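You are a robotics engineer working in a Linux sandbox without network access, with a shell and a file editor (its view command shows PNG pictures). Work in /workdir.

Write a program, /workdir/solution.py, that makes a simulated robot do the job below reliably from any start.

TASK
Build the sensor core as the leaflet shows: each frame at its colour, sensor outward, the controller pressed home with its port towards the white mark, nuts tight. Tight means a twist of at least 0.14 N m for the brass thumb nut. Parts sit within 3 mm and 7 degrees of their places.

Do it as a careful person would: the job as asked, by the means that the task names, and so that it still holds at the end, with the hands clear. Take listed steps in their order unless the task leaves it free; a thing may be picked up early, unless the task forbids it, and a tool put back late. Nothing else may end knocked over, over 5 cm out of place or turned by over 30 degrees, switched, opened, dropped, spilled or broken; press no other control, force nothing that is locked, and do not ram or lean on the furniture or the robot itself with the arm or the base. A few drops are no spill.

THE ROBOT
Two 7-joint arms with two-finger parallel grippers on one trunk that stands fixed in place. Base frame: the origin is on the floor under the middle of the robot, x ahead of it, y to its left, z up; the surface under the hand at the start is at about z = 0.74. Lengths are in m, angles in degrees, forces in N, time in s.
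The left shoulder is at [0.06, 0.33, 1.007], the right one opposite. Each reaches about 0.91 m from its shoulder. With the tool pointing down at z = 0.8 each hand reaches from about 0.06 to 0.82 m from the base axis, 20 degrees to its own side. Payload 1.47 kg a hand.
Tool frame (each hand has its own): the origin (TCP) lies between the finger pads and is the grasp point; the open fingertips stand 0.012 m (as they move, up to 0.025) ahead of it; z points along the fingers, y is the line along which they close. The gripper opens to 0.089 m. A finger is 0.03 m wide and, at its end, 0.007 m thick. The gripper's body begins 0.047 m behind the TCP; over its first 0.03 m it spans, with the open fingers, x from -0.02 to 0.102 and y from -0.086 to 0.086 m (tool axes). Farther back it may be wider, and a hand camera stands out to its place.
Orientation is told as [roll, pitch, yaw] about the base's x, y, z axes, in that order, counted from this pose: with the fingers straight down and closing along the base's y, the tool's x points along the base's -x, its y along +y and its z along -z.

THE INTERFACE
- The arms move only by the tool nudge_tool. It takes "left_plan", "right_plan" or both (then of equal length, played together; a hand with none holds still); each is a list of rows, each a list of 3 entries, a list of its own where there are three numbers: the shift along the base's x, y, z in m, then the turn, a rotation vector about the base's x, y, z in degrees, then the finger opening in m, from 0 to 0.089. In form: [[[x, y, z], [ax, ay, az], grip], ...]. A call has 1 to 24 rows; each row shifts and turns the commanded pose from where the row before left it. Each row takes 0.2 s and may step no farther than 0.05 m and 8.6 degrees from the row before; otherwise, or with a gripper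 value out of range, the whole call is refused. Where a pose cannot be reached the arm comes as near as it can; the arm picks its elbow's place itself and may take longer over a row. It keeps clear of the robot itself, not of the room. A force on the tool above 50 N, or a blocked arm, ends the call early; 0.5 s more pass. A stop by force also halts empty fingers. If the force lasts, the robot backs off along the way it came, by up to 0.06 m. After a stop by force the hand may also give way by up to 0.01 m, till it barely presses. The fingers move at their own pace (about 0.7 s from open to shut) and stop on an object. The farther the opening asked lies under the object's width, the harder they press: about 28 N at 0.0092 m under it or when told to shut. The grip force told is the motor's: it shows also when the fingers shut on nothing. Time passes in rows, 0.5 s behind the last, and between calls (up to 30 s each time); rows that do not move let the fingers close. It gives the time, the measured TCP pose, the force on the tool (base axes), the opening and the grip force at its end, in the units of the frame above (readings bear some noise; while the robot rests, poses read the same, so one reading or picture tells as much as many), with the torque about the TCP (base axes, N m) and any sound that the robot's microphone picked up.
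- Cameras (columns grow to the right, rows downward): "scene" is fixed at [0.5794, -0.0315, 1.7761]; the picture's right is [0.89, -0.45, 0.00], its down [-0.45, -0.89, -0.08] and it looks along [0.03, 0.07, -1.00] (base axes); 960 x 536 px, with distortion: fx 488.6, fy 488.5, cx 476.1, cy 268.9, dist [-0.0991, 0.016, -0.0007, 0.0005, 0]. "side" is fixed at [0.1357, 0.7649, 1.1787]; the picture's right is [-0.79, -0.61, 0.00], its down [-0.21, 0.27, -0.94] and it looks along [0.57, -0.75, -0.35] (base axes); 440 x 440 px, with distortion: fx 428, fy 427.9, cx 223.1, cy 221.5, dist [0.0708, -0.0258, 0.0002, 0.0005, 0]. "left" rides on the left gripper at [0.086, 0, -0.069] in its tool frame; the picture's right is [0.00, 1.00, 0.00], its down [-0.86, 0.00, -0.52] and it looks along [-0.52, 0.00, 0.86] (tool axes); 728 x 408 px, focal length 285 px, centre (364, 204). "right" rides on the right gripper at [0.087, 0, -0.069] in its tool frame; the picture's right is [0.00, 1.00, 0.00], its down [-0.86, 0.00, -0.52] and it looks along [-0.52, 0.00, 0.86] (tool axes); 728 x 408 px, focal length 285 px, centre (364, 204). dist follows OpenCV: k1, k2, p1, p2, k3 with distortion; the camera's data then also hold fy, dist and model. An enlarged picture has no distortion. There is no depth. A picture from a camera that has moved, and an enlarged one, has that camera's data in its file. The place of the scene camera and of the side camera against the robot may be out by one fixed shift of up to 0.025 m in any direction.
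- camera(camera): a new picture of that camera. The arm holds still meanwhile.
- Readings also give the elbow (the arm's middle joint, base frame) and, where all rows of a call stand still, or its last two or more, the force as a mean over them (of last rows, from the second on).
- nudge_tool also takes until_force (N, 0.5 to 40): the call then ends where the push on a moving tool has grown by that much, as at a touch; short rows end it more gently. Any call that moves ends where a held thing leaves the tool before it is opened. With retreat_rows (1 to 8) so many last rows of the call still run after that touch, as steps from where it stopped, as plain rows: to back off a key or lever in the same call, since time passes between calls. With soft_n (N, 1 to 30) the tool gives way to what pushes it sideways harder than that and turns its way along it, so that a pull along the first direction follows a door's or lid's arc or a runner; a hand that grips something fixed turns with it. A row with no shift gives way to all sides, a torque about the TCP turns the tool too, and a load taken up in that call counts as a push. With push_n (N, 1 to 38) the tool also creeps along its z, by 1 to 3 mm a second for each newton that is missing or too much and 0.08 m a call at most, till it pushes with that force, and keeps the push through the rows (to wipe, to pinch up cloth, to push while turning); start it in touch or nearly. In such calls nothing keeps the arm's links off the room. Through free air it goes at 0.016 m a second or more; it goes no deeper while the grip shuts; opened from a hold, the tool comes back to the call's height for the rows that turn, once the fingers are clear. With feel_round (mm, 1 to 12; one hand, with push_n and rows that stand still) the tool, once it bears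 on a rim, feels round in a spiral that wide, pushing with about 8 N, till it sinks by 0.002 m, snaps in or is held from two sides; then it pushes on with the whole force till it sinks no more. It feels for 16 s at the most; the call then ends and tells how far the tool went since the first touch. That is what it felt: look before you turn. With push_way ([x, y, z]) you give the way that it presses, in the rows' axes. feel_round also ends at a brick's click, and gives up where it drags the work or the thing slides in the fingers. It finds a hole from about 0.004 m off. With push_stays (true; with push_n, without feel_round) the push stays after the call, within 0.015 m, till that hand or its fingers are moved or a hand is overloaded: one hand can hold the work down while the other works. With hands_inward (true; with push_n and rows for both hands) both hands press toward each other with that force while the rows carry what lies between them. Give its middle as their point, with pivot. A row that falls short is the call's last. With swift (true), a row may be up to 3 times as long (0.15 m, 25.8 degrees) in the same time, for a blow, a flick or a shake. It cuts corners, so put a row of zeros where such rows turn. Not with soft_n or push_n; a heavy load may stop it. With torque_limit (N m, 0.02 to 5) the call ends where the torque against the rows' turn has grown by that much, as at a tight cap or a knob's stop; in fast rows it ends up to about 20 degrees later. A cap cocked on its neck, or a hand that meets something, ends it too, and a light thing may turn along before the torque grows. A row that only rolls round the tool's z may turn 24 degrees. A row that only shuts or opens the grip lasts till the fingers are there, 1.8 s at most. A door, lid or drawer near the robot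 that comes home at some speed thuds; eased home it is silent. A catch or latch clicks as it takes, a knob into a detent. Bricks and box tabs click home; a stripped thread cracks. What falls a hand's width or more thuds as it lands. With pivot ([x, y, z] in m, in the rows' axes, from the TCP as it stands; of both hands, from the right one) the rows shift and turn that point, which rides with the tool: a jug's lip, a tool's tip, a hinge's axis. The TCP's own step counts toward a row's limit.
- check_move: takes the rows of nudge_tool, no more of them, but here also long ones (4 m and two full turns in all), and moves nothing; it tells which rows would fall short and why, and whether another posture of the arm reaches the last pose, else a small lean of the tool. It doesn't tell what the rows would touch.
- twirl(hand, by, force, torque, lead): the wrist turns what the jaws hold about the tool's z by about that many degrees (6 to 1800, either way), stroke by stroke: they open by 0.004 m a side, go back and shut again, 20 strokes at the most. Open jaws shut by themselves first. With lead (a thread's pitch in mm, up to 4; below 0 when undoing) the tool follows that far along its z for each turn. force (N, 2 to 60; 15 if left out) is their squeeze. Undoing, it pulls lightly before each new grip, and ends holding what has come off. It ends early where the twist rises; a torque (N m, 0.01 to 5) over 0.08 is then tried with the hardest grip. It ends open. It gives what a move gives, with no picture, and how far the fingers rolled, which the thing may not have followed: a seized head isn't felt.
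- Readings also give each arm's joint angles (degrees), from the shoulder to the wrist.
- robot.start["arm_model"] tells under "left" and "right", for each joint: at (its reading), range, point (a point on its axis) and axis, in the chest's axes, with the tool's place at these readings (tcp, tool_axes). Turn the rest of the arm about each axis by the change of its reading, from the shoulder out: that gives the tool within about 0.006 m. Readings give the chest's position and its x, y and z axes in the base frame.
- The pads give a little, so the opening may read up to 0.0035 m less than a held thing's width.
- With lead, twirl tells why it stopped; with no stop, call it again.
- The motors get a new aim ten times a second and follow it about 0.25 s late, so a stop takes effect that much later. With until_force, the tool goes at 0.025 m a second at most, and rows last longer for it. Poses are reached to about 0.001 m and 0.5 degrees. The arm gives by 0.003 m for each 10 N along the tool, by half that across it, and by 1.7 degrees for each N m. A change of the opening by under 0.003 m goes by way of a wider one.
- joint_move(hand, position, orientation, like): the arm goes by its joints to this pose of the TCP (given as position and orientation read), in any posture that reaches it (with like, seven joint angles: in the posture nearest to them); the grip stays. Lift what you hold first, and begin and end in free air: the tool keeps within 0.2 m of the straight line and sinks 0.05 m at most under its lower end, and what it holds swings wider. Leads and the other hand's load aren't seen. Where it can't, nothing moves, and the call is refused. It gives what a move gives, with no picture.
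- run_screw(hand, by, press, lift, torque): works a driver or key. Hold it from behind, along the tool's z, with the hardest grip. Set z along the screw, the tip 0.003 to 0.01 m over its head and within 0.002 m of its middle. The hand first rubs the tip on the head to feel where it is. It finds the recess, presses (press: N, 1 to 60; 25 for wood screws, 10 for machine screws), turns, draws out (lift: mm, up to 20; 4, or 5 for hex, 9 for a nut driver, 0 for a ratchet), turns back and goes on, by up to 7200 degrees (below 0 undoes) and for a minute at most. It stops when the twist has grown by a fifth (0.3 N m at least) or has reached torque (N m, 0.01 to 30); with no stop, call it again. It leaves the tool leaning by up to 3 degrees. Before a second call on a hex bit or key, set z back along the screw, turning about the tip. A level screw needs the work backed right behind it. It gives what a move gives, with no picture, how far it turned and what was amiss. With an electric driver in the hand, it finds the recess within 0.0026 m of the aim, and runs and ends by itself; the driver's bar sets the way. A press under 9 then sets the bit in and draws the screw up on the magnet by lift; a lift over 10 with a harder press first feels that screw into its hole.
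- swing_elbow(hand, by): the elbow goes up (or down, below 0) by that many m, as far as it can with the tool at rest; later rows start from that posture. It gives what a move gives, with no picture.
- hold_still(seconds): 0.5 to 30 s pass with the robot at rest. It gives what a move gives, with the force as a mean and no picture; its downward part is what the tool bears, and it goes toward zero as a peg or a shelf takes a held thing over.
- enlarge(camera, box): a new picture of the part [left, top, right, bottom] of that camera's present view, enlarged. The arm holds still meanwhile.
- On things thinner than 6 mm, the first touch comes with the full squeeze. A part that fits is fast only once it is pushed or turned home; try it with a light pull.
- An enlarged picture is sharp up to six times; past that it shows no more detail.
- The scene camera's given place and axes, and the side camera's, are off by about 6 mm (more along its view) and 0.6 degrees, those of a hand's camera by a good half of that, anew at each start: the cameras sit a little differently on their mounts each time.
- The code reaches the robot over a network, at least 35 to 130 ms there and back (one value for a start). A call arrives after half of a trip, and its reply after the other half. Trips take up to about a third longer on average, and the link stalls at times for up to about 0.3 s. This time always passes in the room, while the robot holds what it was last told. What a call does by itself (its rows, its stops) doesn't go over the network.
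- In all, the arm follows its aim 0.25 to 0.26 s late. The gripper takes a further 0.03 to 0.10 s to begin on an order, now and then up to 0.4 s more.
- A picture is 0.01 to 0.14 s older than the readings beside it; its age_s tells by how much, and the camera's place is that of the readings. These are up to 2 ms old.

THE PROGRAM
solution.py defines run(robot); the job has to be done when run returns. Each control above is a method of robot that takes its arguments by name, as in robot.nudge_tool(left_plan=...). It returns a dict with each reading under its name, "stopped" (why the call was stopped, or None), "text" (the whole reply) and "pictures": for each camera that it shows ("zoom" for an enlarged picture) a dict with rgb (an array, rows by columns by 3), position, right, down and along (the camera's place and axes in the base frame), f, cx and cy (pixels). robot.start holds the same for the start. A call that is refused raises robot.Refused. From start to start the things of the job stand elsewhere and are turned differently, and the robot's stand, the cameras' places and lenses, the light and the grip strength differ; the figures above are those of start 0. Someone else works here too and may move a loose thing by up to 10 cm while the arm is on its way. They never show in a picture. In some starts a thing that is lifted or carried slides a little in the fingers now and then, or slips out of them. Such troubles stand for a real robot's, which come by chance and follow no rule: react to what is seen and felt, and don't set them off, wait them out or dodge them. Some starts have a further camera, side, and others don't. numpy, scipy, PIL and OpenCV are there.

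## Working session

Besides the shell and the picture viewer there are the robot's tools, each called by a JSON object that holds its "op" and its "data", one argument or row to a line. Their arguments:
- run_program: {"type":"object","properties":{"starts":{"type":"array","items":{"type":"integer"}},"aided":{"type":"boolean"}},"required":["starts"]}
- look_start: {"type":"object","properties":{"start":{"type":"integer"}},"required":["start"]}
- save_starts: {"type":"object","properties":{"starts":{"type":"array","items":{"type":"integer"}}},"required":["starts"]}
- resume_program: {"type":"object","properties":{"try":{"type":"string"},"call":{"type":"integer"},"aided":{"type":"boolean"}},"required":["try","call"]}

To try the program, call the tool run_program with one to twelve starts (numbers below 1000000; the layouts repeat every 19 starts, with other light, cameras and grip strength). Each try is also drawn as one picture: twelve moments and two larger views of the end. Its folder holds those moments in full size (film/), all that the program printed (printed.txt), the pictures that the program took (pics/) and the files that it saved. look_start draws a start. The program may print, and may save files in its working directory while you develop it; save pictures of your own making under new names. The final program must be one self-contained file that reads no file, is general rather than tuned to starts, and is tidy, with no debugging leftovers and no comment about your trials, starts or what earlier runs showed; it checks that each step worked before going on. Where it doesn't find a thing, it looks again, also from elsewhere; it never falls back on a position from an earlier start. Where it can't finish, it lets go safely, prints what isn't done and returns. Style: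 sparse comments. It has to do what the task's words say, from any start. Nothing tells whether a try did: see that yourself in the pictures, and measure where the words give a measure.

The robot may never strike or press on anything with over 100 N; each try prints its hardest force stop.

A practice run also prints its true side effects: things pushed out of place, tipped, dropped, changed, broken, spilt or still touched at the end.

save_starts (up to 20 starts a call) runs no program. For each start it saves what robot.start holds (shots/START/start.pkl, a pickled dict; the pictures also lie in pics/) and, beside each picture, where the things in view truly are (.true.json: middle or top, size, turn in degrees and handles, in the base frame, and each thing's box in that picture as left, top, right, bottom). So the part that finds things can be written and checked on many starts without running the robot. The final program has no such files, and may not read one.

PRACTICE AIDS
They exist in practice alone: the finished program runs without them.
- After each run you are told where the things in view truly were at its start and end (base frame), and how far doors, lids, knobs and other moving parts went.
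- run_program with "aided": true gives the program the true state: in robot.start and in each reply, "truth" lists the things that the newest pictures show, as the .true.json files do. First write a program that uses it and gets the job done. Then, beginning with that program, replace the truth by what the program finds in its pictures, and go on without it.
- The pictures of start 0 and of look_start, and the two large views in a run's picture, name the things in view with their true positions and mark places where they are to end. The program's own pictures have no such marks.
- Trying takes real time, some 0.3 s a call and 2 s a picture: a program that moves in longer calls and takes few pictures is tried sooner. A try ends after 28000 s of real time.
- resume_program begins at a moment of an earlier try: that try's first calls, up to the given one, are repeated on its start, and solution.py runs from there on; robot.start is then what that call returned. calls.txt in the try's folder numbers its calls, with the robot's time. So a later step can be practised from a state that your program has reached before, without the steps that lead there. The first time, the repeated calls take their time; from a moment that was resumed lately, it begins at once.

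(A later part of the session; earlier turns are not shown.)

{"op": "run_program", "data": {
  "starts": [40,42,44,46,47,53,3,11,5,0,7,16]
}}

```text
start 40: the program ran to its end; ended at 2515 s after 1331 calls; force stops 0; side effects: none; picture: runs/025_start40/film.png
truly, at the start (base frame, m): core base middle [0.541, 0.1, 0.793], turned -38.0 degrees; yellow sensor frame middle [0.497, 0.357, 0.786], turned -1.0 degrees; red sensor frame middle [0.495, 0.313, 0.786], turned -1.0 degrees; green sensor frame middle [0.494, 0.269, 0.786], turned -1.0 degrees; blue sensor frame middle [0.493, 0.225, 0.786], turned -1.0 degrees; black corner post middle [0.61, -0.099, 0.79], turned -89.0 degrees; black corner post middle [0.611, -0.147, 0.79], turned -89.0 degrees; black corner post middle [0.612, -0.195, 0.79], turned -89.0 degrees; black corner post middle [0.613, -0.243, 0.79], turned -89.0 degrees; orange battery pack middle [0.736, 0.08, 0.748], turned -20.0 degrees; drive motor middle [0.708, -0.085, 0.753], turned -171.0 degrees; green deck board middle [0.739, -0.169, 0.755], turned -62.0 degrees; top frame middle [0.732, 0.359, 0.755], turned 79.0 degrees; brass thumb nut middle [0.473, -0.062, 0.746], turned 61.0 degrees; brass thumb nut middle [0.512, -0.176, 0.746], turned -66.0 degrees; brass thumb nut middle [0.493, -0.241, 0.746], turned -93.0 degrees
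truly, at the end (base frame, m): core base middle [0.528, 0.07, 0.793], turned -54.0 degrees; yellow sensor frame middle [0.557, 0.031, 0.79], turned 36.0 degrees; red sensor frame middle [0.488, 0.041, 0.79], turned -54.0 degrees; green sensor frame middle [0.568, 0.099, 0.79], turned 126.0 degrees; blue sensor frame middle [0.499, 0.111, 0.79], turned -144.0 degrees; black corner post middle [0.594, 0.06, 0.79], turned 36.0 degrees; black corner post middle [0.539, 0.136, 0.79], turned 36.0 degrees; black corner post middle [0.462, 0.081, 0.79], turned 36.0 degrees; black corner post middle [0.518, 0.005, 0.79], turned 39.0 degrees; orange battery pack middle [0.513, 0.059, 0.756], turned -54.0 degrees; drive motor middle [0.544, 0.081, 0.761], turned -54.0 degrees; green deck board middle [0.528, 0.07, 0.785], turned -54.0 degrees; top frame middle [0.528, 0.071, 0.847], turned 36.0 degrees; brass thumb nut middle [0.539, 0.136, 0.841], turned -110.0 degrees; brass thumb nut middle [0.518, 0.004, 0.841], turned -106.0 degrees; brass thumb nut middle [0.594, 0.059, 0.841], turned 153.0 degrees
Trying again: the fingers did not close on the top frame.
The sensor core is built.

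start 42: the program ran to its end; ended at 2263 s after 1196 calls; force stops 0; side effects: none; picture: runs/025_start42/film.png
truly, at the start (base frame, m): core base middle [0.484, 0.067, 0.793], turned -154.0 degrees; yellow sensor frame middle [0.586, 0.351, 0.786], turned -28.0 degrees; red sensor frame middle [0.565, 0.312, 0.786], turned -28.0 degrees; green sensor frame middle [0.544, 0.274, 0.786], turned -28.0 degrees; blue sensor frame middle [0.523, 0.235, 0.786], turned -28.0 degrees; black corner post middle [0.619, -0.077, 0.79], turned -89.0 degrees; black corner post middle [0.621, -0.125, 0.79], turned -89.0 degrees; black corner post middle [0.622, -0.173, 0.79], turned -89.0 degrees; black corner post middle [0.623, -0.221, 0.79], turned -89.0 degrees; orange battery pack middle [0.697, -0.28, 0.748], turned -177.0 degrees; drive motor middle [0.695, 0.213, 0.753], turned 177.0 degrees; green deck board middle [0.755, -0.1, 0.755], turned -62.0 degrees; top frame middle [0.724, 0.31, 0.755], turned -96.0 degrees; brass thumb nut middle [0.413, -0.105, 0.746], turned -119.0 degrees; brass thumb nut middle [0.471, -0.197, 0.746], turned -129.0 degrees; brass thumb nut middle [0.539, -0.184, 0.75], turned 34.0 degrees
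truly, at the end (base frame, m): core base middle [0.483, 0.065, 0.793], turned -156.0 degrees; yellow sensor frame middle [0.438, 0.045, 0.79], turned -66.0 degrees; red sensor frame middle [0.463, 0.11, 0.79], turned -156.0 degrees; green sensor frame middle [0.503, 0.02, 0.79], turned 24.0 degrees; blue sensor frame middle [0.528, 0.085, 0.79], turned 113.0 degrees; black corner post middle [0.459, 0.003, 0.79], turned -156.0 degrees; black corner post middle [0.545, 0.041, 0.79], turned -155.0 degrees; black corner post middle [0.507, 0.127, 0.79], turned -154.0 degrees; black corner post middle [0.421, 0.089, 0.79], turned -158.0 degrees; orange battery pack middle [0.475, 0.083, 0.756], turned -156.0 degrees; drive motor middle [0.49, 0.048, 0.761], turned -161.0 degrees; green deck board middle [0.483, 0.065, 0.785], turned -156.0 degrees; top frame middle [0.483, 0.065, 0.847], turned 114.0 degrees; brass thumb nut middle [0.459, 0.003, 0.841], turned -19.0 degrees; brass thumb nut middle [0.507, 0.127, 0.841], turned 32.0 degrees; brass thumb nut middle [0.421, 0.089, 0.841], turned -79.0 degrees
The sensor core is built.

start 44: the program ran to its end; ended at 2556 s after 1366 calls; force stops 0; side effects: none; picture: runs/025_start44/film.png
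truly, at the start (base frame, m): core base middle [0.616, -0.027, 0.793], turned 97.0 degrees; yellow sensor frame middle [0.435, 0.25, 0.786], turned 35.0 degrees; red sensor frame middle [0.46, 0.214, 0.786], turned 35.0 degrees; green sensor frame middle [0.486, 0.177, 0.786], turned 35.0 degrees; blue sensor frame middle [0.511, 0.141, 0.786], turned 35.0 degrees; black corner post middle [0.631, -0.232, 0.79], turned -93.0 degrees; black corner post middle [0.629, -0.279, 0.79], turned -93.0 degrees; black corner post middle [0.626, -0.327, 0.79], turned -93.0 degrees; black corner post middle [0.624, -0.375, 0.79], turned -93.0 degrees; orange battery pack middle [0.415, -0.008, 0.748], turned 156.0 degrees; drive motor middle [0.655, 0.273, 0.753], turned 161.0 degrees; green deck board middle [0.757, -0.283, 0.755], turned -59.0 degrees; top frame middle [0.729, 0.147, 0.755], turned -94.0 degrees; brass thumb nut middle [0.573, -0.138, 0.746], turned 98.0 degrees; brass thumb nut middle [0.4, -0.16, 0.746], turned 117.0 degrees; brass thumb nut middle [0.574, -0.325, 0.754], turned -93.0 degrees
truly, at the end (base frame, m): core base middle [0.571, -0.001, 0.793], turned 96.0 degrees; yellow sensor frame middle [0.566, 0.049, 0.79], turned -174.0 degrees; red sensor frame middle [0.62, 0.005, 0.79], turned -84.0 degrees; green sensor frame middle [0.522, -0.005, 0.79], turned -84.0 degrees; blue sensor frame middle [0.575, -0.049, 0.79], turned 6.0 degrees; black corner post middle [0.519, 0.041, 0.79], turned 7.0 degrees; black corner post middle [0.529, -0.052, 0.79], turned -87.0 degrees; black corner post middle [0.622, -0.042, 0.79], turned 6.0 degrees; black corner post middle [0.612, 0.051, 0.79], turned 5.0 degrees; orange battery pack middle [0.59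, 0.002, 0.756], turned 96.0 degrees; drive motor middle [0.551, -0.003, 0.761], turned -84.0 degrees; green deck board middle [0.571, 0.0, 0.785], turned 96.0 degrees; top frame middle [0.57, -0.001, 0.847], turned -84.0 degrees; brass thumb nut middle [0.613, 0.051, 0.841], turned 177.0 degrees; brass thumb nut middle [0.622, -0.043, 0.841], turned -136.0 degrees; brass thumb nut middle [0.529, -0.052, 0.841], turned 140.0 degrees
Trying again: the fingers did not close on the controller.
Trying again: the red frame slipped out of the fingers.
Trying again: the fingers did not close on the red frame.
Trying again: the red frame cannot be made out in the fingers.
Trying again: the red frame cannot be made out in the fingers.
Trying again: the red frame cannot be made out in the fingers.
Trying again: the top frame slipped out of the fingers.
Trying again: the nut slipped out of the fingers.
The sensor core is built.

start 46: the program ran to its end; ended at 2475 s after 1330 calls; force stops 0; side effects: none; picture: runs/025_start46/film.png
truly, at the start (base frame, m): core base middle [0.445, 0.085, 0.793], turned 137.0 degrees; yellow sensor frame middle [0.452, 0.378, 0.786], turned -26.0 degrees; red sensor frame middle [0.433, 0.339, 0.786], turned -26.0 degrees; green sensor frame middle [0.413, 0.299, 0.786], turned -26.0 degrees; blue sensor frame middle [0.394, 0.26, 0.786], turned -26.0 degrees; black corner post middle [0.571, -0.045, 0.79], turned -86.0 degrees; black corner post middle [0.574, -0.092, 0.79], turned -86.0 degrees; black corner post middle [0.577, -0.14, 0.79], turned -86.0 degrees; black corner post middle [0.581, -0.188, 0.79], turned -86.0 degrees; orange battery pack middle [0.717, -0.033, 0.748], turned -39.0 degrees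; drive motor middle [0.554, 0.51, 0.753], turned -77.0 degrees; green deck board middle [0.69, -0.138, 0.755], turned -64.0 degrees; top frame middle [0.652, 0.298, 0.755], turned -93.0 degrees; brass thumb nut middle [0.406, -0.115, 0.746], turned 28.0 degrees; brass thumb nut middle [0.392, -0.053, 0.746], turned -27.0 degrees; brass thumb nut middle [0.536, -0.136, 0.754], turned 162.0 degrees
truly, at the end (base frame, m): core base middle [0.44, 0.082, 0.793], turned 136.0 degrees; yellow sensor frame middle [0.405, 0.115, 0.79], turned -133.0 degrees; red sensor frame middle [0.474, 0.117, 0.79], turned 136.0 degrees; green sensor frame middle [0.406, 0.046, 0.79], turned -43.0 degrees; blue sensor frame middle [0.476, 0.048, 0.79], turned -134.0 degrees; black corner post middle [0.374, 0.08, 0.79], turned 131.0 degrees; black corner post middle [0.441, 0.015, 0.79], turned -132.0 degrees; black corner post middle [0.506, 0.083, 0.79], turned 49.0 degrees; black corner post middle [0.439, 0.148, 0.79], turned 49.0 degrees; orange battery pack middle [0.453, 0.096, 0.756], turned 137.0 degrees; drive motor middle [0.427, 0.068, 0.761], turned -43.0 degrees; green deck board middle [0.44, 0.082, 0.785], turned 137.0 degrees; top frame middle [0.44, 0.082, 0.847], turned -44.0 degrees; brass thumb nut middle [0.374, 0.08, 0.841], turned 5.0 degrees; brass thumb nut middle [0.438, 0.148, 0.841], turned 41.0 degrees; brass thumb nut middle [0.442, 0.015, 0.841], turned 167.0 degrees
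Trying again: the motor slipped out of the fingers.
Trying again: the fingers did not close on the controller.
Trying again: the post slipped out of the fingers.
Trying again: the post slipped out of the fingers.
Trying again: the blue frame slipped out of the fingers.
The sensor core is built.

start 47: the program ran to its end; ended at 2183 s after 1174 calls; force stops 0; side effects: none; picture: runs/025_start47/film.png
truly, at the start (base frame, m): core base middle [0.568, 0.082, 0.793], turned 17.0 degrees; yellow sensor frame middle [0.595, 0.348, 0.786], turned -16.0 degrees; red sensor frame middle [0.583, 0.306, 0.786], turned -16.0 degrees; green sensor frame middle [0.57, 0.264, 0.786], turned -16.0 degrees; blue sensor frame middle [0.558, 0.222, 0.786], turned -16.0 degrees; black corner post middle [0.629, -0.147, 0.79], turned -87.0 degrees; black corner post middle [0.632, -0.195, 0.79], turned -87.0 degrees; black corner post middle [0.635, -0.243, 0.79], turned -87.0 degrees; black corner post middle [0.638, -0.291, 0.79], turned -87.0 degrees; orange battery pack middle [0.767, 0.164, 0.748], turned -41.0 degrees; drive motor middle [0.578, 0.471, 0.753], turned 88.0 degrees; green deck board middle [0.716, -0.146, 0.755], turned -86.0 degrees; top frame middle [0.743, 0.345, 0.755], turned 14.0 degrees; brass thumb nut middle [0.683, -0.011, 0.746], turned -148.0 degrees; brass thumb nut middle [0.589, -0.128, 0.754], turned 121.0 degrees; brass thumb nut middle [0.394, -0.136, 0.746], turned 176.0 degrees
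truly, at the end (base frame, m): core base middle [0.538, 0.05, 0.793], turned 16.0 degrees; yellow sensor frame middle [0.586, 0.064, 0.79], turned 106.0 degrees; red sensor frame middle [0.552, 0.002, 0.79], turned 16.0 degrees; green sensor frame middle [0.525, 0.097, 0.79], turned -164.0 degrees; blue sensor frame middle [0.49, 0.036, 0.79], turned -74.0 degrees; black corner post middle [0.57, 0.108, 0.79], turned 16.0 degrees; black corner post middle [0.48, 0.082, 0.79], turned -166.0 degrees; black corner post middle [0.506, -0.008, 0.79], turned -165.0 degrees; black corner post middle [0.596, 0.018, 0.79], turned -164.0 degrees; orange battery pack middle [0.543, 0.032, 0.756], turned 15.0 degrees; drive motor middle [0.533, 0.068, 0.761], turned -164.0 degrees; green deck board middle [0.538, 0.049, 0.785], turned 16.0 degrees; top frame middle [0.538, 0.05, 0.847], turned 106.0 degrees; brass thumb nut middle [0.596, 0.017, 0.841], turned -70.0 degrees; brass thumb nut middle [0.506, -0.009, 0.841], turned 60.0 degrees; brass thumb nut middle [0.48, 0.082, 0.841], turned -64.0 degrees
The sensor core is built.

start 53: the program ran to its end; ended at 2273 s after 1215 calls; force stops 0; side effects: none; picture: runs/025_start53/film.png
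truly, at the start (base frame, m): core base middle [0.525, 0.115, 0.793], turned -117.0 degrees; yellow sensor frame middle [0.518, 0.385, 0.786], turned 4.0 degrees; red sensor frame middle [0.521, 0.341, 0.786], turned 4.0 degrees; green sensor frame middle [0.523, 0.297, 0.786], turned 4.0 degrees; blue sensor frame middle [0.526, 0.253, 0.786], turned 4.0 degrees; black corner post middle [0.567, -0.139, 0.79], turned -83.0 degrees; black corner post middle [0.572, -0.187, 0.79], turned -83.0 degrees; black corner post middle [0.578, -0.234, 0.79], turned -83.0 degrees; black corner post middle [0.584, -0.282, 0.79], turned -83.0 degrees; orange battery pack middle [0.344, -0.035, 0.748], turned 4.0 degrees; drive motor middle [0.657, 0.198, 0.753], turned 63.0 degrees; green deck board middle [0.664, -0.164, 0.755], turned -74.0 degrees; top frame middle [0.675, 0.442, 0.755], turned -38.0 degrees; brass thumb nut middle [0.393, 0.086, 0.746], turned -115.0 degrees; brass thumb nut middle [0.516, -0.009, 0.746], turned -112.0 degrees; brass thumb nut middle [0.586, -0.038, 0.746], turned 14.0 degrees
truly, at the end (base frame, m): core base middle [0.501, 0.095, 0.793], turned -148.0 degrees; yellow sensor frame middle [0.46, 0.068, 0.79], turned -58.0 degrees; red sensor frame middle [0.475, 0.136, 0.79], turned -148.0 degrees; green sensor frame middle [0.527, 0.053, 0.79], turned 32.0 degrees; blue sensor frame middle [0.543, 0.121, 0.79], turned 122.0 degrees; black corner post middle [0.487, 0.03, 0.79], turned -58.0 degrees; black corner post middle [0.566, 0.08, 0.79], turned -56.0 degrees; black corner post middle [0.516, 0.159, 0.79], turned -143.0 degrees; black corner post middle [0.436, 0.11, 0.79], turned -148.0 degrees; orange battery pack middle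 [0.491, 0.11, 0.756], turned -148.0 degrees; drive motor middle [0.511, 0.078, 0.761], turned 33.0 degrees; green deck board middle [0.501, 0.095, 0.785], turned -148.0 degrees; top frame middle [0.501, 0.095, 0.847], turned 32.0 degrees; brass thumb nut middle [0.516, 0.16, 0.841], turned -8.0 degrees; brass thumb nut middle [0.487, 0.03, 0.841], turned -119.0 degrees; brass thumb nut middle [0.566, 0.08, 0.841], turned -90.0 degrees
Trying again: the fingers did not close on the battery.
The sensor core is built.

start 3: the program ran to its end; ended at 1768 s after 992 calls; force stops 0; side effects: none; picture: runs/025_start3/film.png
truly, at the start (base frame, m): core base middle [0.423, 0.124, 0.793], turned -79.0 degrees; yellow sensor frame middle [0.512, 0.404, 0.786], turned -2.0 degrees; red sensor frame middle [0.51, 0.36, 0.786], turned -2.0 degrees; green sensor frame middle [0.508, 0.316, 0.786], turned -2.0 degrees; blue sensor frame middle [0.507, 0.272, 0.786], turned -2.0 degrees; black corner post middle [0.581, -0.089, 0.79], turned -93.0 degrees; black corner post middle [0.578, -0.137, 0.79], turned -93.0 degrees; black corner post middle [0.576, -0.185, 0.79], turned -93.0 degrees; black corner post middle [0.574, -0.233, 0.79], turned -93.0 degrees; orange battery pack middle [0.481, -0.004, 0.748], turned -117.0 degrees; drive motor middle [0.557, 0.072, 0.753], turned -57.0 degrees; green deck board middle [0.732, -0.13, 0.755], turned -86.0 degrees; top frame middle [0.64, 0.347, 0.755], turned -91.0 degrees; brass thumb nut middle [0.421, -0.112, 0.746], turned -81.0 degrees; brass thumb nut middle [0.357, -0.077, 0.746], turned 173.0 degrees; brass thumb nut middle [0.416, -0.329, 0.746], turned -73.0 degrees
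truly, at the end (base frame, m): core base middle [0.423, 0.124, 0.793], turned -79.0 degrees; yellow sensor frame middle [0.512, 0.404, 0.786], turned -2.0 degrees; red sensor frame middle [0.51, 0.36, 0.786], turned -2.0 degrees; green sensor frame middle [0.508, 0.316, 0.786], turned -2.0 degrees; blue sensor frame middle [0.507, 0.272, 0.786], turned -2.0 degrees; black corner post middle [0.478, 0.087, 0.79], turned -78.0 degrees; black corner post middle [0.46, 0.18, 0.79], turned -78.0 degrees; black corner post middle [0.367, 0.161, 0.79], turned -78.0 degrees; black corner post middle [0.386, 0.069, 0.79], turned -78.0 degrees; orange battery pack middle [0.404, 0.121, 0.756], turned -79.0 degrees; drive motor middle [0.442, 0.128, 0.761], turned 102.0 degrees; green deck board middle [0.423, 0.124, 0.785], turned -79.0 degrees; top frame middle [0.64, 0.347, 0.755], turned -91.0 degrees; brass thumb nut middle [0.421, -0.114, 0.746], turned -81.0 degrees; brass thumb nut middle [0.357, -0.077, 0.746], turned 173.0 degrees; brass thumb nut middle [0.416, -0.329, 0.746], turned -73.0 degrees
Trying again: the deck slipped out of the fingers.
Trying again: the controller slipped out of the fingers.
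Trying again: the post slipped out of the fingers.
Trying again: the post slipped out of the fingers.
Trying again: the post slipped out of the fingers.
Trying again: the post slipped out of the fingers.
The sensor core is built.

start 11: the program ran to its end; ended at 3257 s after 1246 calls; force stops 0; side effects: none; picture: runs/025_start11/film.png
truly, at the start (base frame, m): core base middle [0.424, 0.057, 0.793], turned -80.0 degrees; yellow sensor frame middle [0.521, 0.362, 0.786], turned -11.0 degrees; red sensor frame middle [0.513, 0.318, 0.786], turned -11.0 degrees; green sensor frame middle [0.504, 0.275, 0.786], turned -11.0 degrees; blue sensor frame middle [0.496, 0.232, 0.786], turned -11.0 degrees; black corner post middle [0.534, -0.149, 0.79], turned -111.0 degrees; black corner post middle [0.517, -0.194, 0.79], turned -111.0 degrees; black corner post middle [0.5, -0.238, 0.79], turned -111.0 degrees; black corner post middle [0.483, -0.283, 0.79], turned -111.0 degrees; orange battery pack middle [0.742, -0.209, 0.748], turned -101.0 degrees; drive motor middle [0.604, -0.026, 0.753], turned -169.0 degrees; green deck board middle [0.616, -0.24, 0.755], turned -109.0 degrees; top frame middle [0.694, 0.213, 0.755], turned 100.0 degrees; brass thumb nut middle [0.595, -0.122, 0.746], turned 178.0 degrees; brass thumb nut middle [0.471, -0.157, 0.754], turned -7.0 degrees; brass thumb nut middle [0.452, -0.22, 0.754], turned -111.0 degrees
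truly, at the end (base frame, m): core base middle [0.424, 0.057, 0.793], turned -80.0 degrees; yellow sensor frame middle [0.521, 0.362, 0.786], turned -11.0 degrees; red sensor frame middle [0.513, 0.318, 0.786], turned -11.0 degrees; green sensor frame middle [0.504, 0.275, 0.786], turned -11.0 degrees; blue sensor frame middle [0.496, 0.232, 0.786], turned -11.0 degrees; black corner post middle [0.477, 0.036, 0.772], turned -61.0 degrees; black corner post middle [0.517, -0.194, 0.79], turned -111.0 degrees; black corner post middle [0.5, -0.238, 0.79], turned -111.0 degrees; black corner post middle [0.483, -0.283, 0.79], turned -111.0 degrees; orange battery pack middle [0.406, 0.053, 0.756], turned -80.0 degrees; drive motor middle [0.444, 0.06, 0.761], turned 100.0 degrees; green deck board middle [0.424, 0.057, 0.785], turned -81.0 degrees; top frame middle [0.694, 0.213, 0.755], turned 100.0 degrees; brass thumb nut middle [0.595, -0.122, 0.746], turned 178.0 degrees; brass thumb nut middle [0.471, -0.157, 0.754], turned -7.0 degrees; brass thumb nut middle [0.452, -0.22, 0.754], turned -111.0 degrees
Trying again: the battery slipped out of the fingers.
Trying again: the deck slipped out of the fingers.
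Trying again: the post slipped out of the fingers.
Trying again: the post is no longer where it was.
Trying again: the post is no longer where it was.
Trying again: the post is no longer where it was.
Trying again: the post is no longer where it was.
Trying again: the post is no longer where it was.
Trying again: the post is no longer where it was.
Trying again: the post is no longer where it was.
Trying again: the post is no longer where it was.
Trying again: the post is no longer where it was.
Trying again: the post is no longer where it was.
Trying again: the post is no longer where it was.
Trying again: the post is no longer where it was.
Trying again: the post is no longer where it was.
Trying again: the post is no longer where it was.
Trying again: the post is no longer where it was.
Trying again: the post is no longer where it was.
Trying again: the post is no longer where it was.
Trying again: the post is no longer where it was.
Trying again: the post is no longer where it was.
Trying again: the post is no longer where it was.
Trying again: the post is no longer where it was.
Trying again: the post is no longer where it was.
Trying again: the post is no longer where it was.
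Trying again: the post is no longer where it was.
Trying again: the post is no longer where it was.
Trying again: the post is no longer where it was.
Trying again: the post is no longer where it was.
Trying again: the post is no longer where it was.
Trying again: the post is no longer where it was.
Trying again: the post is no longer where it was.
Trying again: the post is no longer where it was.
Trying again: the post is no longer where it was.
Trying again: the post is no longer where it was.
Trying again: the post is no longer where it was.
Trying again: the post is no longer where it was.
Trying again: the post is no longer where it was.
Stopped: out of real time.
Not done: post.

start 5: the program ran to its end; ended at 3482 s after 1342 calls; force stops 0; side effects: none; picture: runs/025_start5/film.png
truly, at the start (base frame, m): core base middle [0.408, 0.136, 0.793], turned 65.0 degrees; yellow sensor frame middle [0.451, 0.419, 0.786], turned 21.0 degrees; red sensor frame middle [0.466, 0.378, 0.786], turned 21.0 degrees; green sensor frame middle [0.482, 0.337, 0.786], turned 21.0 degrees; blue sensor frame middle [0.497, 0.296, 0.786], turned 21.0 degrees; black corner post middle [0.527, -0.068, 0.79], turned -96.0 degrees; black corner post middle [0.522, -0.116, 0.79], turned -96.0 degrees; black corner post middle [0.517, -0.164, 0.79], turned -96.0 degrees; black corner post middle [0.511, -0.211, 0.79], turned -96.0 degrees; orange battery pack middle [0.698, -0.026, 0.748], turned 131.0 degrees; drive motor middle [0.737, 0.21, 0.753], turned 159.0 degrees; green deck board middle [0.681, -0.143, 0.755], turned -115.0 degrees; top frame middle [0.669, 0.361, 0.755], turned 7.0 degrees; brass thumb nut middle [0.707, 0.149, 0.746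], turned -18.0 degrees; brass thumb nut middle [0.539, 0.002, 0.746], turned -46.0 degrees; brass thumb nut middle [0.462, -0.084, 0.754], turned -53.0 degrees
truly, at the end (base frame, m): core base middle [0.41, 0.141, 0.793], turned 35.0 degrees; yellow sensor frame middle [0.451, 0.419, 0.786], turned 21.0 degrees; red sensor frame middle [0.466, 0.378, 0.786], turned 21.0 degrees; green sensor frame middle [0.482, 0.337, 0.786], turned 21.0 degrees; blue sensor frame middle [0.497, 0.296, 0.786], turned 21.0 degrees; black corner post middle [0.527, -0.068, 0.79], turned -96.0 degrees; black corner post middle [0.522, -0.116, 0.79], turned -96.0 degrees; black corner post middle [0.517, -0.164, 0.79], turned -96.0 degrees; black corner post middle [0.511, -0.211, 0.79], turned -96.0 degrees; orange battery pack middle [0.401, 0.161, 0.777], turned 42.0 degrees; drive motor middle [0.416, 0.119, 0.766], turned -102.0 degrees; green deck board middle [0.681, -0.143, 0.755], turned -115.0 degrees; top frame middle [0.669, 0.361, 0.755], turned 7.0 degrees; brass thumb nut middle [0.707, 0.149, 0.746], turned -18.0 degrees; brass thumb nut middle [0.539, 0.002, 0.746], turned -46.0 degrees; brass thumb nut middle [0.462, -0.084, 0.754], turned -53.0 degrees
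Trying again: the battery slipped out of the fingers.
Trying again: the battery cannot be gripped where it lies.
Trying again: the left hand did not get there.
Trying again: the battery is nowhere to be seen.
Trying again: the battery cannot be gripped where it lies.
Trying again: the battery cannot be gripped where it lies.
Trying again: the battery is nowhere to be seen.
Trying again: the battery cannot be gripped where it lies.
Trying again: the battery cannot be gripped where it lies.
Trying again: the battery is nowhere to be seen.
Trying again: the motor slipped out of the fingers.
Trying again: the motor cannot be gripped where it lies.
Trying again: the motor cannot be gripped where it lies.
Trying again: the motor cannot be gripped where it lies.
Trying again: the motor cannot be gripped where it lies.
Trying again: the motor is nowhere to be seen.
Trying again: the motor cannot be gripped where it lies.
Trying again: the motor is nowhere to be seen.
Stopped: out of real time.
Not done: motor, deck, controller.

start 0: the program ran to its end; ended at 1424 s after 773 calls; force stops 0; side effects: none; picture: runs/025_start0/film.png
truly, at the start (base frame, m): core base middle [0.623, 0.12, 0.793], turned -177.0 degrees; yellow sensor frame middle [0.586, 0.371, 0.786], turned 11.0 degrees; red sensor frame middle [0.594, 0.328, 0.786], turned 11.0 degrees; green sensor frame middle [0.603, 0.285, 0.786], turned 11.0 degrees; blue sensor frame middle [0.611, 0.241, 0.786], turned 11.0 degrees; black corner post middle [0.661, -0.103, 0.79], turned -90.0 degrees; black corner post middle [0.661, -0.151, 0.79], turned -90.0 degrees; black corner post middle [0.661, -0.199, 0.79], turned -90.0 degrees; black corner post middle [0.661, -0.247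, 0.79], turned -90.0 degrees; orange battery pack middle [0.654, -0.01, 0.748], turned -163.0 degrees; drive motor middle [0.766, 0.435, 0.753], turned 158.0 degrees; green deck board middle [0.772, -0.171, 0.755], turned -90.0 degrees; top frame middle [0.778, 0.292, 0.755], turned 82.0 degrees; brass thumb nut middle [0.422, -0.032, 0.746], turned 149.0 degrees; brass thumb nut middle [0.469, -0.079, 0.746], turned -30.0 degrees; brass thumb nut middle [0.578, -0.23, 0.75], turned 151.0 degrees
truly, at the end (base frame, m): core base middle [0.511, 0.079, 0.793], turned -178.0 degrees; yellow sensor frame middle [0.497, 0.079, 0.776], turned -5.0 degrees; red sensor frame middle [0.51, 0.129, 0.79], turned -178.0 degrees; green sensor frame middle [0.514, 0.03, 0.79], turned -177.0 degrees; blue sensor frame middle [0.56, 0.081, 0.79], turned -87.0 degrees; black corner post middle [0.466, 0.03, 0.79], turned 2.0 degrees; black corner post middle [0.56, 0.035, 0.79], turned -180.0 degrees; black corner post middle [0.556, 0.128, 0.79], turned 92.0 degrees; black corner post middle [0.462, 0.124, 0.79], turned 4.0 degrees; orange battery pack middle [0.654, -0.01, 0.748], turned -163.0 degrees; drive motor middle [0.766, 0.435, 0.753], turned 158.0 degrees; green deck board middle [0.772, -0.171, 0.755], turned -90.0 degrees; top frame middle [0.778, 0.292, 0.755], turned 82.0 degrees; brass thumb nut middle [0.422, -0.032, 0.746], turned 149.0 degrees; brass thumb nut middle [0.469, -0.079, 0.746], turned -30.0 degrees; brass thumb nut middle [0.578, -0.23, 0.75], turned 149.0 degrees
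Trying again: the post slipped out of the fingers.
Trying again: the blue frame slipped out of the fingers.
Trying again: the green frame slipped out of the fingers.
Trying again: the red frame slipped out of the fingers.
Trying again: the yellow frame slipped out of the fingers.
Trying again: the yellow frame cannot be gripped where it lies.
Trying again: the yellow frame cannot be gripped where it lies.
Trying again: the yellow frame cannot be gripped where it lies.
Trying again: the yellow frame cannot be gripped where it lies.
Trying again: the yellow frame cannot be gripped where it lies.
Trying again: the yellow frame cannot be gripped where it lies.
Trying again: the yellow frame cannot be gripped where it lies.
Trying again: the yellow frame cannot be gripped where it lies.
Trying again: the yellow frame cannot be gripped where it lies.
The sensor core is built.

start 7: the program ran to its end; ended at 274 s after 172 calls; force stops 0; side effects: none; picture: runs/025_start7/film.png
truly, at the start (base frame, m): core base middle [0.686, 0.015, 0.793], turned -106.0 degrees; yellow sensor frame middle [0.554, 0.268, 0.786], turned 2.0 degrees; red sensor frame middle [0.555, 0.224, 0.786], turned 2.0 degrees; green sensor frame middle [0.556, 0.18, 0.786], turned 2.0 degrees; blue sensor frame middle [0.558, 0.136, 0.786], turned 2.0 degrees; black corner post middle [0.661, -0.203, 0.79], turned -90.0 degrees; black corner post middle [0.661, -0.251, 0.79], turned -90.0 degrees; black corner post middle [0.661, -0.299, 0.79], turned -90.0 degrees; black corner post middle [0.661, -0.347, 0.79], turned -90.0 degrees; orange battery pack middle [0.596, -0.46, 0.748], turned -93.0 degrees; drive motor middle [0.757, -0.17, 0.753], turned 83.0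 degrees; green deck board middle [0.817, -0.283, 0.755], turned -68.0 degrees; top frame middle [0.735, 0.246, 0.755], turned -115.0 degrees; brass thumb nut middle [0.565, -0.114, 0.746], turned 7.0 degrees; brass thumb nut middle [0.479, -0.125, 0.746], turned 173.0 degrees; brass thumb nut middle [0.589, -0.258, 0.754], turned -109.0 degrees
truly, at the end (base frame, m): core base middle [0.57, 0.002, 0.793], turned -87.0 degrees; yellow sensor frame middle [0.554, 0.268, 0.786], turned 2.0 degrees; red sensor frame middle [0.555, 0.224, 0.786], turned 2.0 degrees; green sensor frame middle [0.556, 0.18, 0.786], turned 2.0 degrees; blue sensor frame middle [0.558, 0.136, 0.786], turned 2.0 degrees; black corner post middle [0.62, -0.043, 0.79], turned -177.0 degrees; black corner post middle [0.649, -0.034, 0.782], turned -24.0 degrees; black corner post middle [0.661, -0.299, 0.79], turned -90.0 degrees; black corner post middle [0.661, -0.347, 0.79], turned -90.0 degrees; orange battery pack middle [0.596, -0.46, 0.748], turned -93.0 degrees; drive motor middle [0.757, -0.17, 0.753], turned 83.0 degrees; green deck board middle [0.817, -0.283, 0.755], turned -68.0 degrees; top frame middle [0.735, 0.246, 0.755], turned -115.0 degrees; brass thumb nut middle [0.565, -0.114, 0.746], turned 7.0 degrees; brass thumb nut middle [0.479, -0.125, 0.746], turned 173.0 degrees; brass thumb nut middle [0.589, -0.258, 0.754], turned -109.0 degrees
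Trying again: the base slipped out of the fingers.
Trying again: the post slipped out of the fingers.
CRASH AttributeError("'NoneType' object has no attribute 'tones'")

start 16: the program ran to its end; ended at 4116 s after 1966 calls; force stops 0; side effects: none; picture: runs/025_start16/film.png
truly, at the start (base frame, m): core base middle [0.499, -0.086, 0.793], turned 43.0 degrees; yellow sensor frame middle [0.46, 0.21, 0.786], turned 31.0 degrees; red sensor frame middle [0.483, 0.172, 0.786], turned 31.0 degrees; green sensor frame middle [0.506, 0.135, 0.786], turned 31.0 degrees; blue sensor frame middle [0.529, 0.097, 0.786], turned 31.0 degrees; black corner post middle [0.487, -0.254, 0.79], turned -90.0 degrees; black corner post middle [0.488, -0.302, 0.79], turned -90.0 degrees; black corner post middle [0.488, -0.35, 0.79], turned -90.0 degrees; black corner post middle [0.489, -0.398, 0.79], turned -90.0 degrees; orange battery pack middle [0.637, -0.012, 0.748], turned 172.0 degrees; drive motor middle [0.678, -0.163, 0.753], turned 142.0 degrees; green deck board middle [0.685, -0.309, 0.755], turned -96.0 degrees; top frame middle [0.693, 0.239, 0.755], turned 177.0 degrees; brass thumb nut middle [0.58, -0.287, 0.746], turned -108.0 degrees; brass thumb nut middle [0.436, -0.303, 0.754], turned -90.0 degrees; brass thumb nut middle [0.591, -0.337, 0.746], turned 36.0 degrees
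truly, at the end (base frame, m): core base middle [0.496, -0.086, 0.793], turned 39.0 degrees; yellow sensor frame middle [0.46, 0.21, 0.786], turned 31.0 degrees; red sensor frame middle [0.483, 0.172, 0.786], turned 31.0 degrees; green sensor frame middle [0.506, 0.135, 0.786], turned 31.0 degrees; blue sensor frame middle [0.529, 0.097, 0.786], turned 31.0 degrees; black corner post middle [0.503, -0.019, 0.79], turned -51.0 degrees; black corner post middle [0.43, -0.079, 0.79], turned -51.0 degrees; black corner post middle [0.489, -0.151, 0.79], turned -51.0 degrees; black corner post middle [0.562, -0.093, 0.79], turned 39.0 degrees; orange battery pack middle [0.637, -0.012, 0.748], turned 172.0 degrees; drive motor middle [0.678, -0.163, 0.753], turned 142.0 degrees; green deck board middle [0.685, -0.309, 0.755], turned -96.0 degrees; top frame middle [0.496, -0.085, 0.847], turned 129.0 degrees; brass thumb nut middle [0.43, -0.079, 0.841], turned -162.0 degrees; brass thumb nut middle [0.503, -0.019, 0.841], turned -151.0 degrees; brass thumb nut middle [0.47, -0.093, 0.759], turned 122.0 degrees
Trying again: the nut slipped out of the fingers.
Trying again: the nut slipped out of the fingers.
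Trying again: the nut slipped out of the fingers.
Trying again: the nut is nowhere to be seen.
Trying again: the nut is nowhere to be seen.
Trying again: the nut is nowhere to be seen.
Trying again: the nut is nowhere to be seen.
Trying again: the nut is nowhere to be seen.
Trying again: the nut is nowhere to be seen.
Trying again: the nut is nowhere to be seen.
Trying again: the nut is nowhere to be seen.
Trying again: the nut is nowhere to be seen.
Stopped: out of real time.
Not done: nut.
```

```bash
cd /workdir && for s in 40 42 44 46 47 53 16; do echo "== $s $(grep -h 'gripped' runs/025_start$s/log.txt | wc -l) grip $(grep -o "'right_grip_force': [0-9.]*" runs/025_start$s/poses.txt | awk '{if($2>m)m=$2}END{print m}')"; grep -h "wring" runs/025_start$s/log.txt | awk '{printf "%s/%s/%s ", $4,$5,$NF}'; echo; grep -h " twirl " runs/025_start$s/log.txt | awk '{printf "%s ", $7}'; echo; done; grep -l "DOUBT\|UNSEATED" runs/025*/log.txt; grep -h "SOUND" runs/025*/log.txt | sed 's/^[0-9]* #[0-9]* //; s/\[.*//' | cut -c1-80 | sort | uniq -c | sort -rn | head
```

```text
== 40 22 grip 22.9
0.175/21.5/False 0.2/0.2/False 0.175/1.2/True 0.175/21.3/False 0.2/2.7/True 0.175/21.6/False 0.2/2.8/True 0.175/21.1/False 0.2/2.6/True 
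900 900 312 900 900 354 900 900 355 900 900 364 
== 42 18 grip 28.6
0.175/21.8/True 0.2/3.8/True 0.175/21.8/True 0.2/3.7/True 0.175/21.5/True 0.2/0.1/False 0.175/21.6/True 0.2/3.9/True 
900 900 355 900 900 354 900 900 312 900 900 345 
== 44 25 grip 21.8
0.175/21.7/False 0.2/3/True 0.175/21.6/False 0.2/0.7/False 0.175/3.4/True 0.175/21.8/False 0.2/0.3/False 0.175/0.6/True 0.175/21.2/False 0.2/0/False 0.175/3.4/True 
900 900 332 900 900 354 900 900 312 900 900 364 
== 46 23 grip 28.7
0.175/21.8/True 0.2/3.7/True 0.175/21.7/True 0.2/3/True 0.175/21.8/True 0.2/4.1/True 0.175/21.2/True 0.2/3.9/True 
900 900 344 900 900 344 900 900 311 900 900 358 
== 47 19 grip 28.6
0.175/21.4/True 0.2/1.6/True 0.175/21.4/False 0.2/3.8/True 0.175/21.7/True 0.2/0.2/True 0.175/21.5/True 0.2/1.8/True 
900 900 354 900 900 359 900 900 312 900 900 365 
== 53 20 grip 28.6
0.175/21.3/True 0.2/3.2/True 0.175/21.3/True 0.2/3.9/True 0.175/21.8/True 0.2/2.8/True 0.175/21.8/False 0.2/3.9/False 0.175/3.6/True 
900 900 322 900 900 354 900 900 335 900 900 332 
== 16 14 grip 20.8
0.175/21.6/False 0.2/2.5/False 0.175/3.5/True 0.175/21.6/False 0.2/4.3/True 0.175/3.2/False 0.16/3.2/True 0.175/21.9/False 0.2/4/True 
900 900 354 900 900 344 900 900 344 
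     12 SOUND heard: thud 
      8 SOUND heard: snap 
      5 SOUND stopped in row 4 (right hand): the held thing left the tool; the commanded
      5 SOUND stopped (right hand): the held thing left the tool; the commanded pose is 
      3 SOUND stopped (left hand): the held thing left the tool; the commanded pose is n
      2 SOUND heard: thud, thud 
      1 SOUND stopped in row 8 (left hand): the held thing left the tool; the commanded 
      1 SOUND stopped in row 5 (left hand): the held thing left the tool; the commanded 
      1 SOUND stopped in row 3 (right hand): the held thing left the tool; the commanded
      1 SOUND stopped in row 3 (left hand): the held thing left the tool; the commanded 
```

```bash
cd /workdir && for s in 40 44 46 53; do echo "== $s"; grep -B7 "TROUBLE the fingers did not close" runs/025_start$s/log.txt | grep -v snap | sed 's/ from .*//' | cut -c1-170; done; echo; grep -A60 "TROUBLE the red frame slipped" runs/025_start44/log.txt | grep -v "snap\|  feel\|  slide" | sed 's/ from .*//' | cut -c1-170 | head -50
```

```text
== 40
1136 #836   off [201.8 288.5 -91.6] 1.21e-06 42.7
1136 #836 grasp left 11 0 w22 (732.0,359.3,775.1|79.2 t180.0)
1144 #840 before pick 0.705 [-0.10 -0.43 -0.00]
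1150 #842 at grasp [0.00 -0.00 -0.00] [0.14 0.18 0.08] [-0.40 0.10 0.90]
1152 #843 gripped 0 [0.10 0.70 0.00]
1152 #843 TROUBLE the fingers did not close on the top frame
== 44
403 #258   off [-150.9 -59.3 -43.4] 0.471 -60.1
403 #258 grasp right 7 0 w29.1 (420.2,-59.2,770.5|37.1 t180.0)
407 #262 before pick 0.828 [0.08 -0.16 0.00]
415 #266 at grasp [0.00 -0.00 -0.00] [-0.08 -0.06 -0.01] [0.20 1.1 -0.30]
416 #267 gripped 0 [0.70 0.10 0.30]
416 #267 TROUBLE the fingers did not close on the controller
--
979 #697   off [-171.9 230.0 6.0] 67.1 0.542
979 #697 grasp left 56 24.8 w2 (429.9,260.4,838.7|35.3 t145.8)
990 #701 before pick 0.599 [0.04 0.01 -0.00]
996 #704 at grasp [-0.00 -0.00 0.00] [0.13 0.09 -0.02] [0.20 0.60 -0.40]
1001 #705 gripped 8.1 [-0.70 0.70 -0.10]
1001 #705 TROUBLE the fingers did not close on the red frame
== 46
382 #256   off [249.1 11.5 -44.1] 0.324 13.1
382 #256 grasp left 8 0 w29.1 (690.6,94.4,769.9|-30.1 t180.0)
387 #260 before pick 0.802 [-0.14 0.06 0.00]
395 #264 at grasp [-0.00 0.00 0.00] [0.12 -0.19 0.07] [0.50 -1.3 -0.10]
396 #265 gripped 0.1 [-0.10 -0.60 0.10]
396 #265 TROUBLE the fingers did not close on the controller
== 53
146 #86   off [-146.5 -151.5 -8.3] 1.74 151
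146 #86 grasp left 5 0 w27.4 (344.3,-35.4,769.9|-175.7 t178.7)
155 #92 before pick 0.879 [0.53 0.19 0.00]
163 #95 stop left stopped in row 6 (left hand): the force on the tool changed by as much as was asked; the commanded pose now lies on the row's line, as far along as the 
168 #101 at grasp [-0.00 0.00 -0.00] [0.39 0.23 0.28] [0.00 -0.80 8.9]
169 #102 gripped 0.1 [0.70 -1.1 0.60]
169 #102 TROUBLE the fingers did not close on the battery

960 #682 TROUBLE the red frame slipped out of the fingers
964 #691 trace [439.0 258.0 750.0] 0.764
979 #697 located <red frame (447.1,236.5,795.4|35.4 t55.8) s0.78> 0.61
979 #697   off [-171.9 230.0 6.0] 67.1 0.542
979 #697 grasp left 56 24.8 w2 (429.9,260.4,838.7|35.3 t145.8)
990 #701 before pick 0.599 [0.04 0.01 -0.00]
996 #704 at grasp [-0.00 -0.00 0.00] [0.13 0.09 -0.02] [0.20 0.60 -0.40]
1001 #705 gripped 8.1 [-0.70 0.70 -0.10]
1001 #705 TROUBLE the fingers did not close on the red frame
1015 #715 located <red frame (448.5,234.8,795.4|35.1 t55.2) s0.83> 0.7
1015 #715   off [-170.5 228.2 6.0] 67.5 0.622
1015 #715 grasp left 98 21 w8.3 (431.3,194.2,814.0|125.3 t159.0)
1045 #719 before pick 0.475 [-0.41 0.12 -0.00]
1056 #727 at grasp [0.00 0.00 0.00] [-0.02 -0.14 0.08] [0.10 -0.30 0.40]
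1057 #728 gripped 8.5 [0.20 -0.70 -0.30]
1058 #729 lifted 8.5 [0.10 -0.40 0.10]
1070 #738 to pass <red frame (449.9,-101.7,951.2|179.2 t26.6) s0.55> 0.474 was <red frame (450.5,-100.1,950.4|180.0 t28.1) s0.83>
1070 #738 TROUBLE the red frame cannot be made out in the fingers
1080 #742 lifted 8.5 [-0.60 0.40 -0.10]
1086 #748 to pass <red frame (448.6,-98.9,951.5|177.0 t26.7) s0.55> 0.438 was <red frame (450.1,-100.0,950.9|180.0 t28.1) s0.83>
1086 #748 TROUBLE the red frame cannot be made out in the fingers
1097 #752 lifted 8.5 [-0.30 -0.10 -0.20]
1103 #758 to pass <red frame (449.0,-96.3,950.7|177.4 t26.1) s0.54> 0.447 was <red frame (450.2,-100.0,950.8|180.0 t28.1) s0.83>
1103 #758 TROUBLE the red frame cannot be made out in the fingers
1114 #762 lifted 8.5 [0.30 1.00 0.30]
1120 #768 to pass <red frame (450.3,-102.4,951.1|-179.6 t26.7) s0.52> 0.515 was <red frame (450.5,-99.8,950.2|180.0 t28.1) s0.83>
1134 #773 at grasp [0.00 -0.00 0.00] [0.03 -0.04 -0.12] [0.50 0.00 0.20]
1135 #774 gripped 2.2 [-0.70 -0.20 -0.60]
1160 #786 core 0.61 (571.5,0.1,740.0|97.0) [-0.43 0.11 -0.00]
1160 #786 in hand 0.78 [-0.49 -0.27 1.3] [-0.18 -0.19 0.10]
1183 #807 core 0.55 (571.7,0.1,740.0|97.2) [0.19 -0.01 -0.00]
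1183 #807 confirm 0.69 (618.3,5.5,790.2|97.2 t90.5)
1183 #807   off [-0.01 -0.40 0.32] 0.49 0.318
1183 #807 [real 1878 cpu 161] ==== step yellow frame
```

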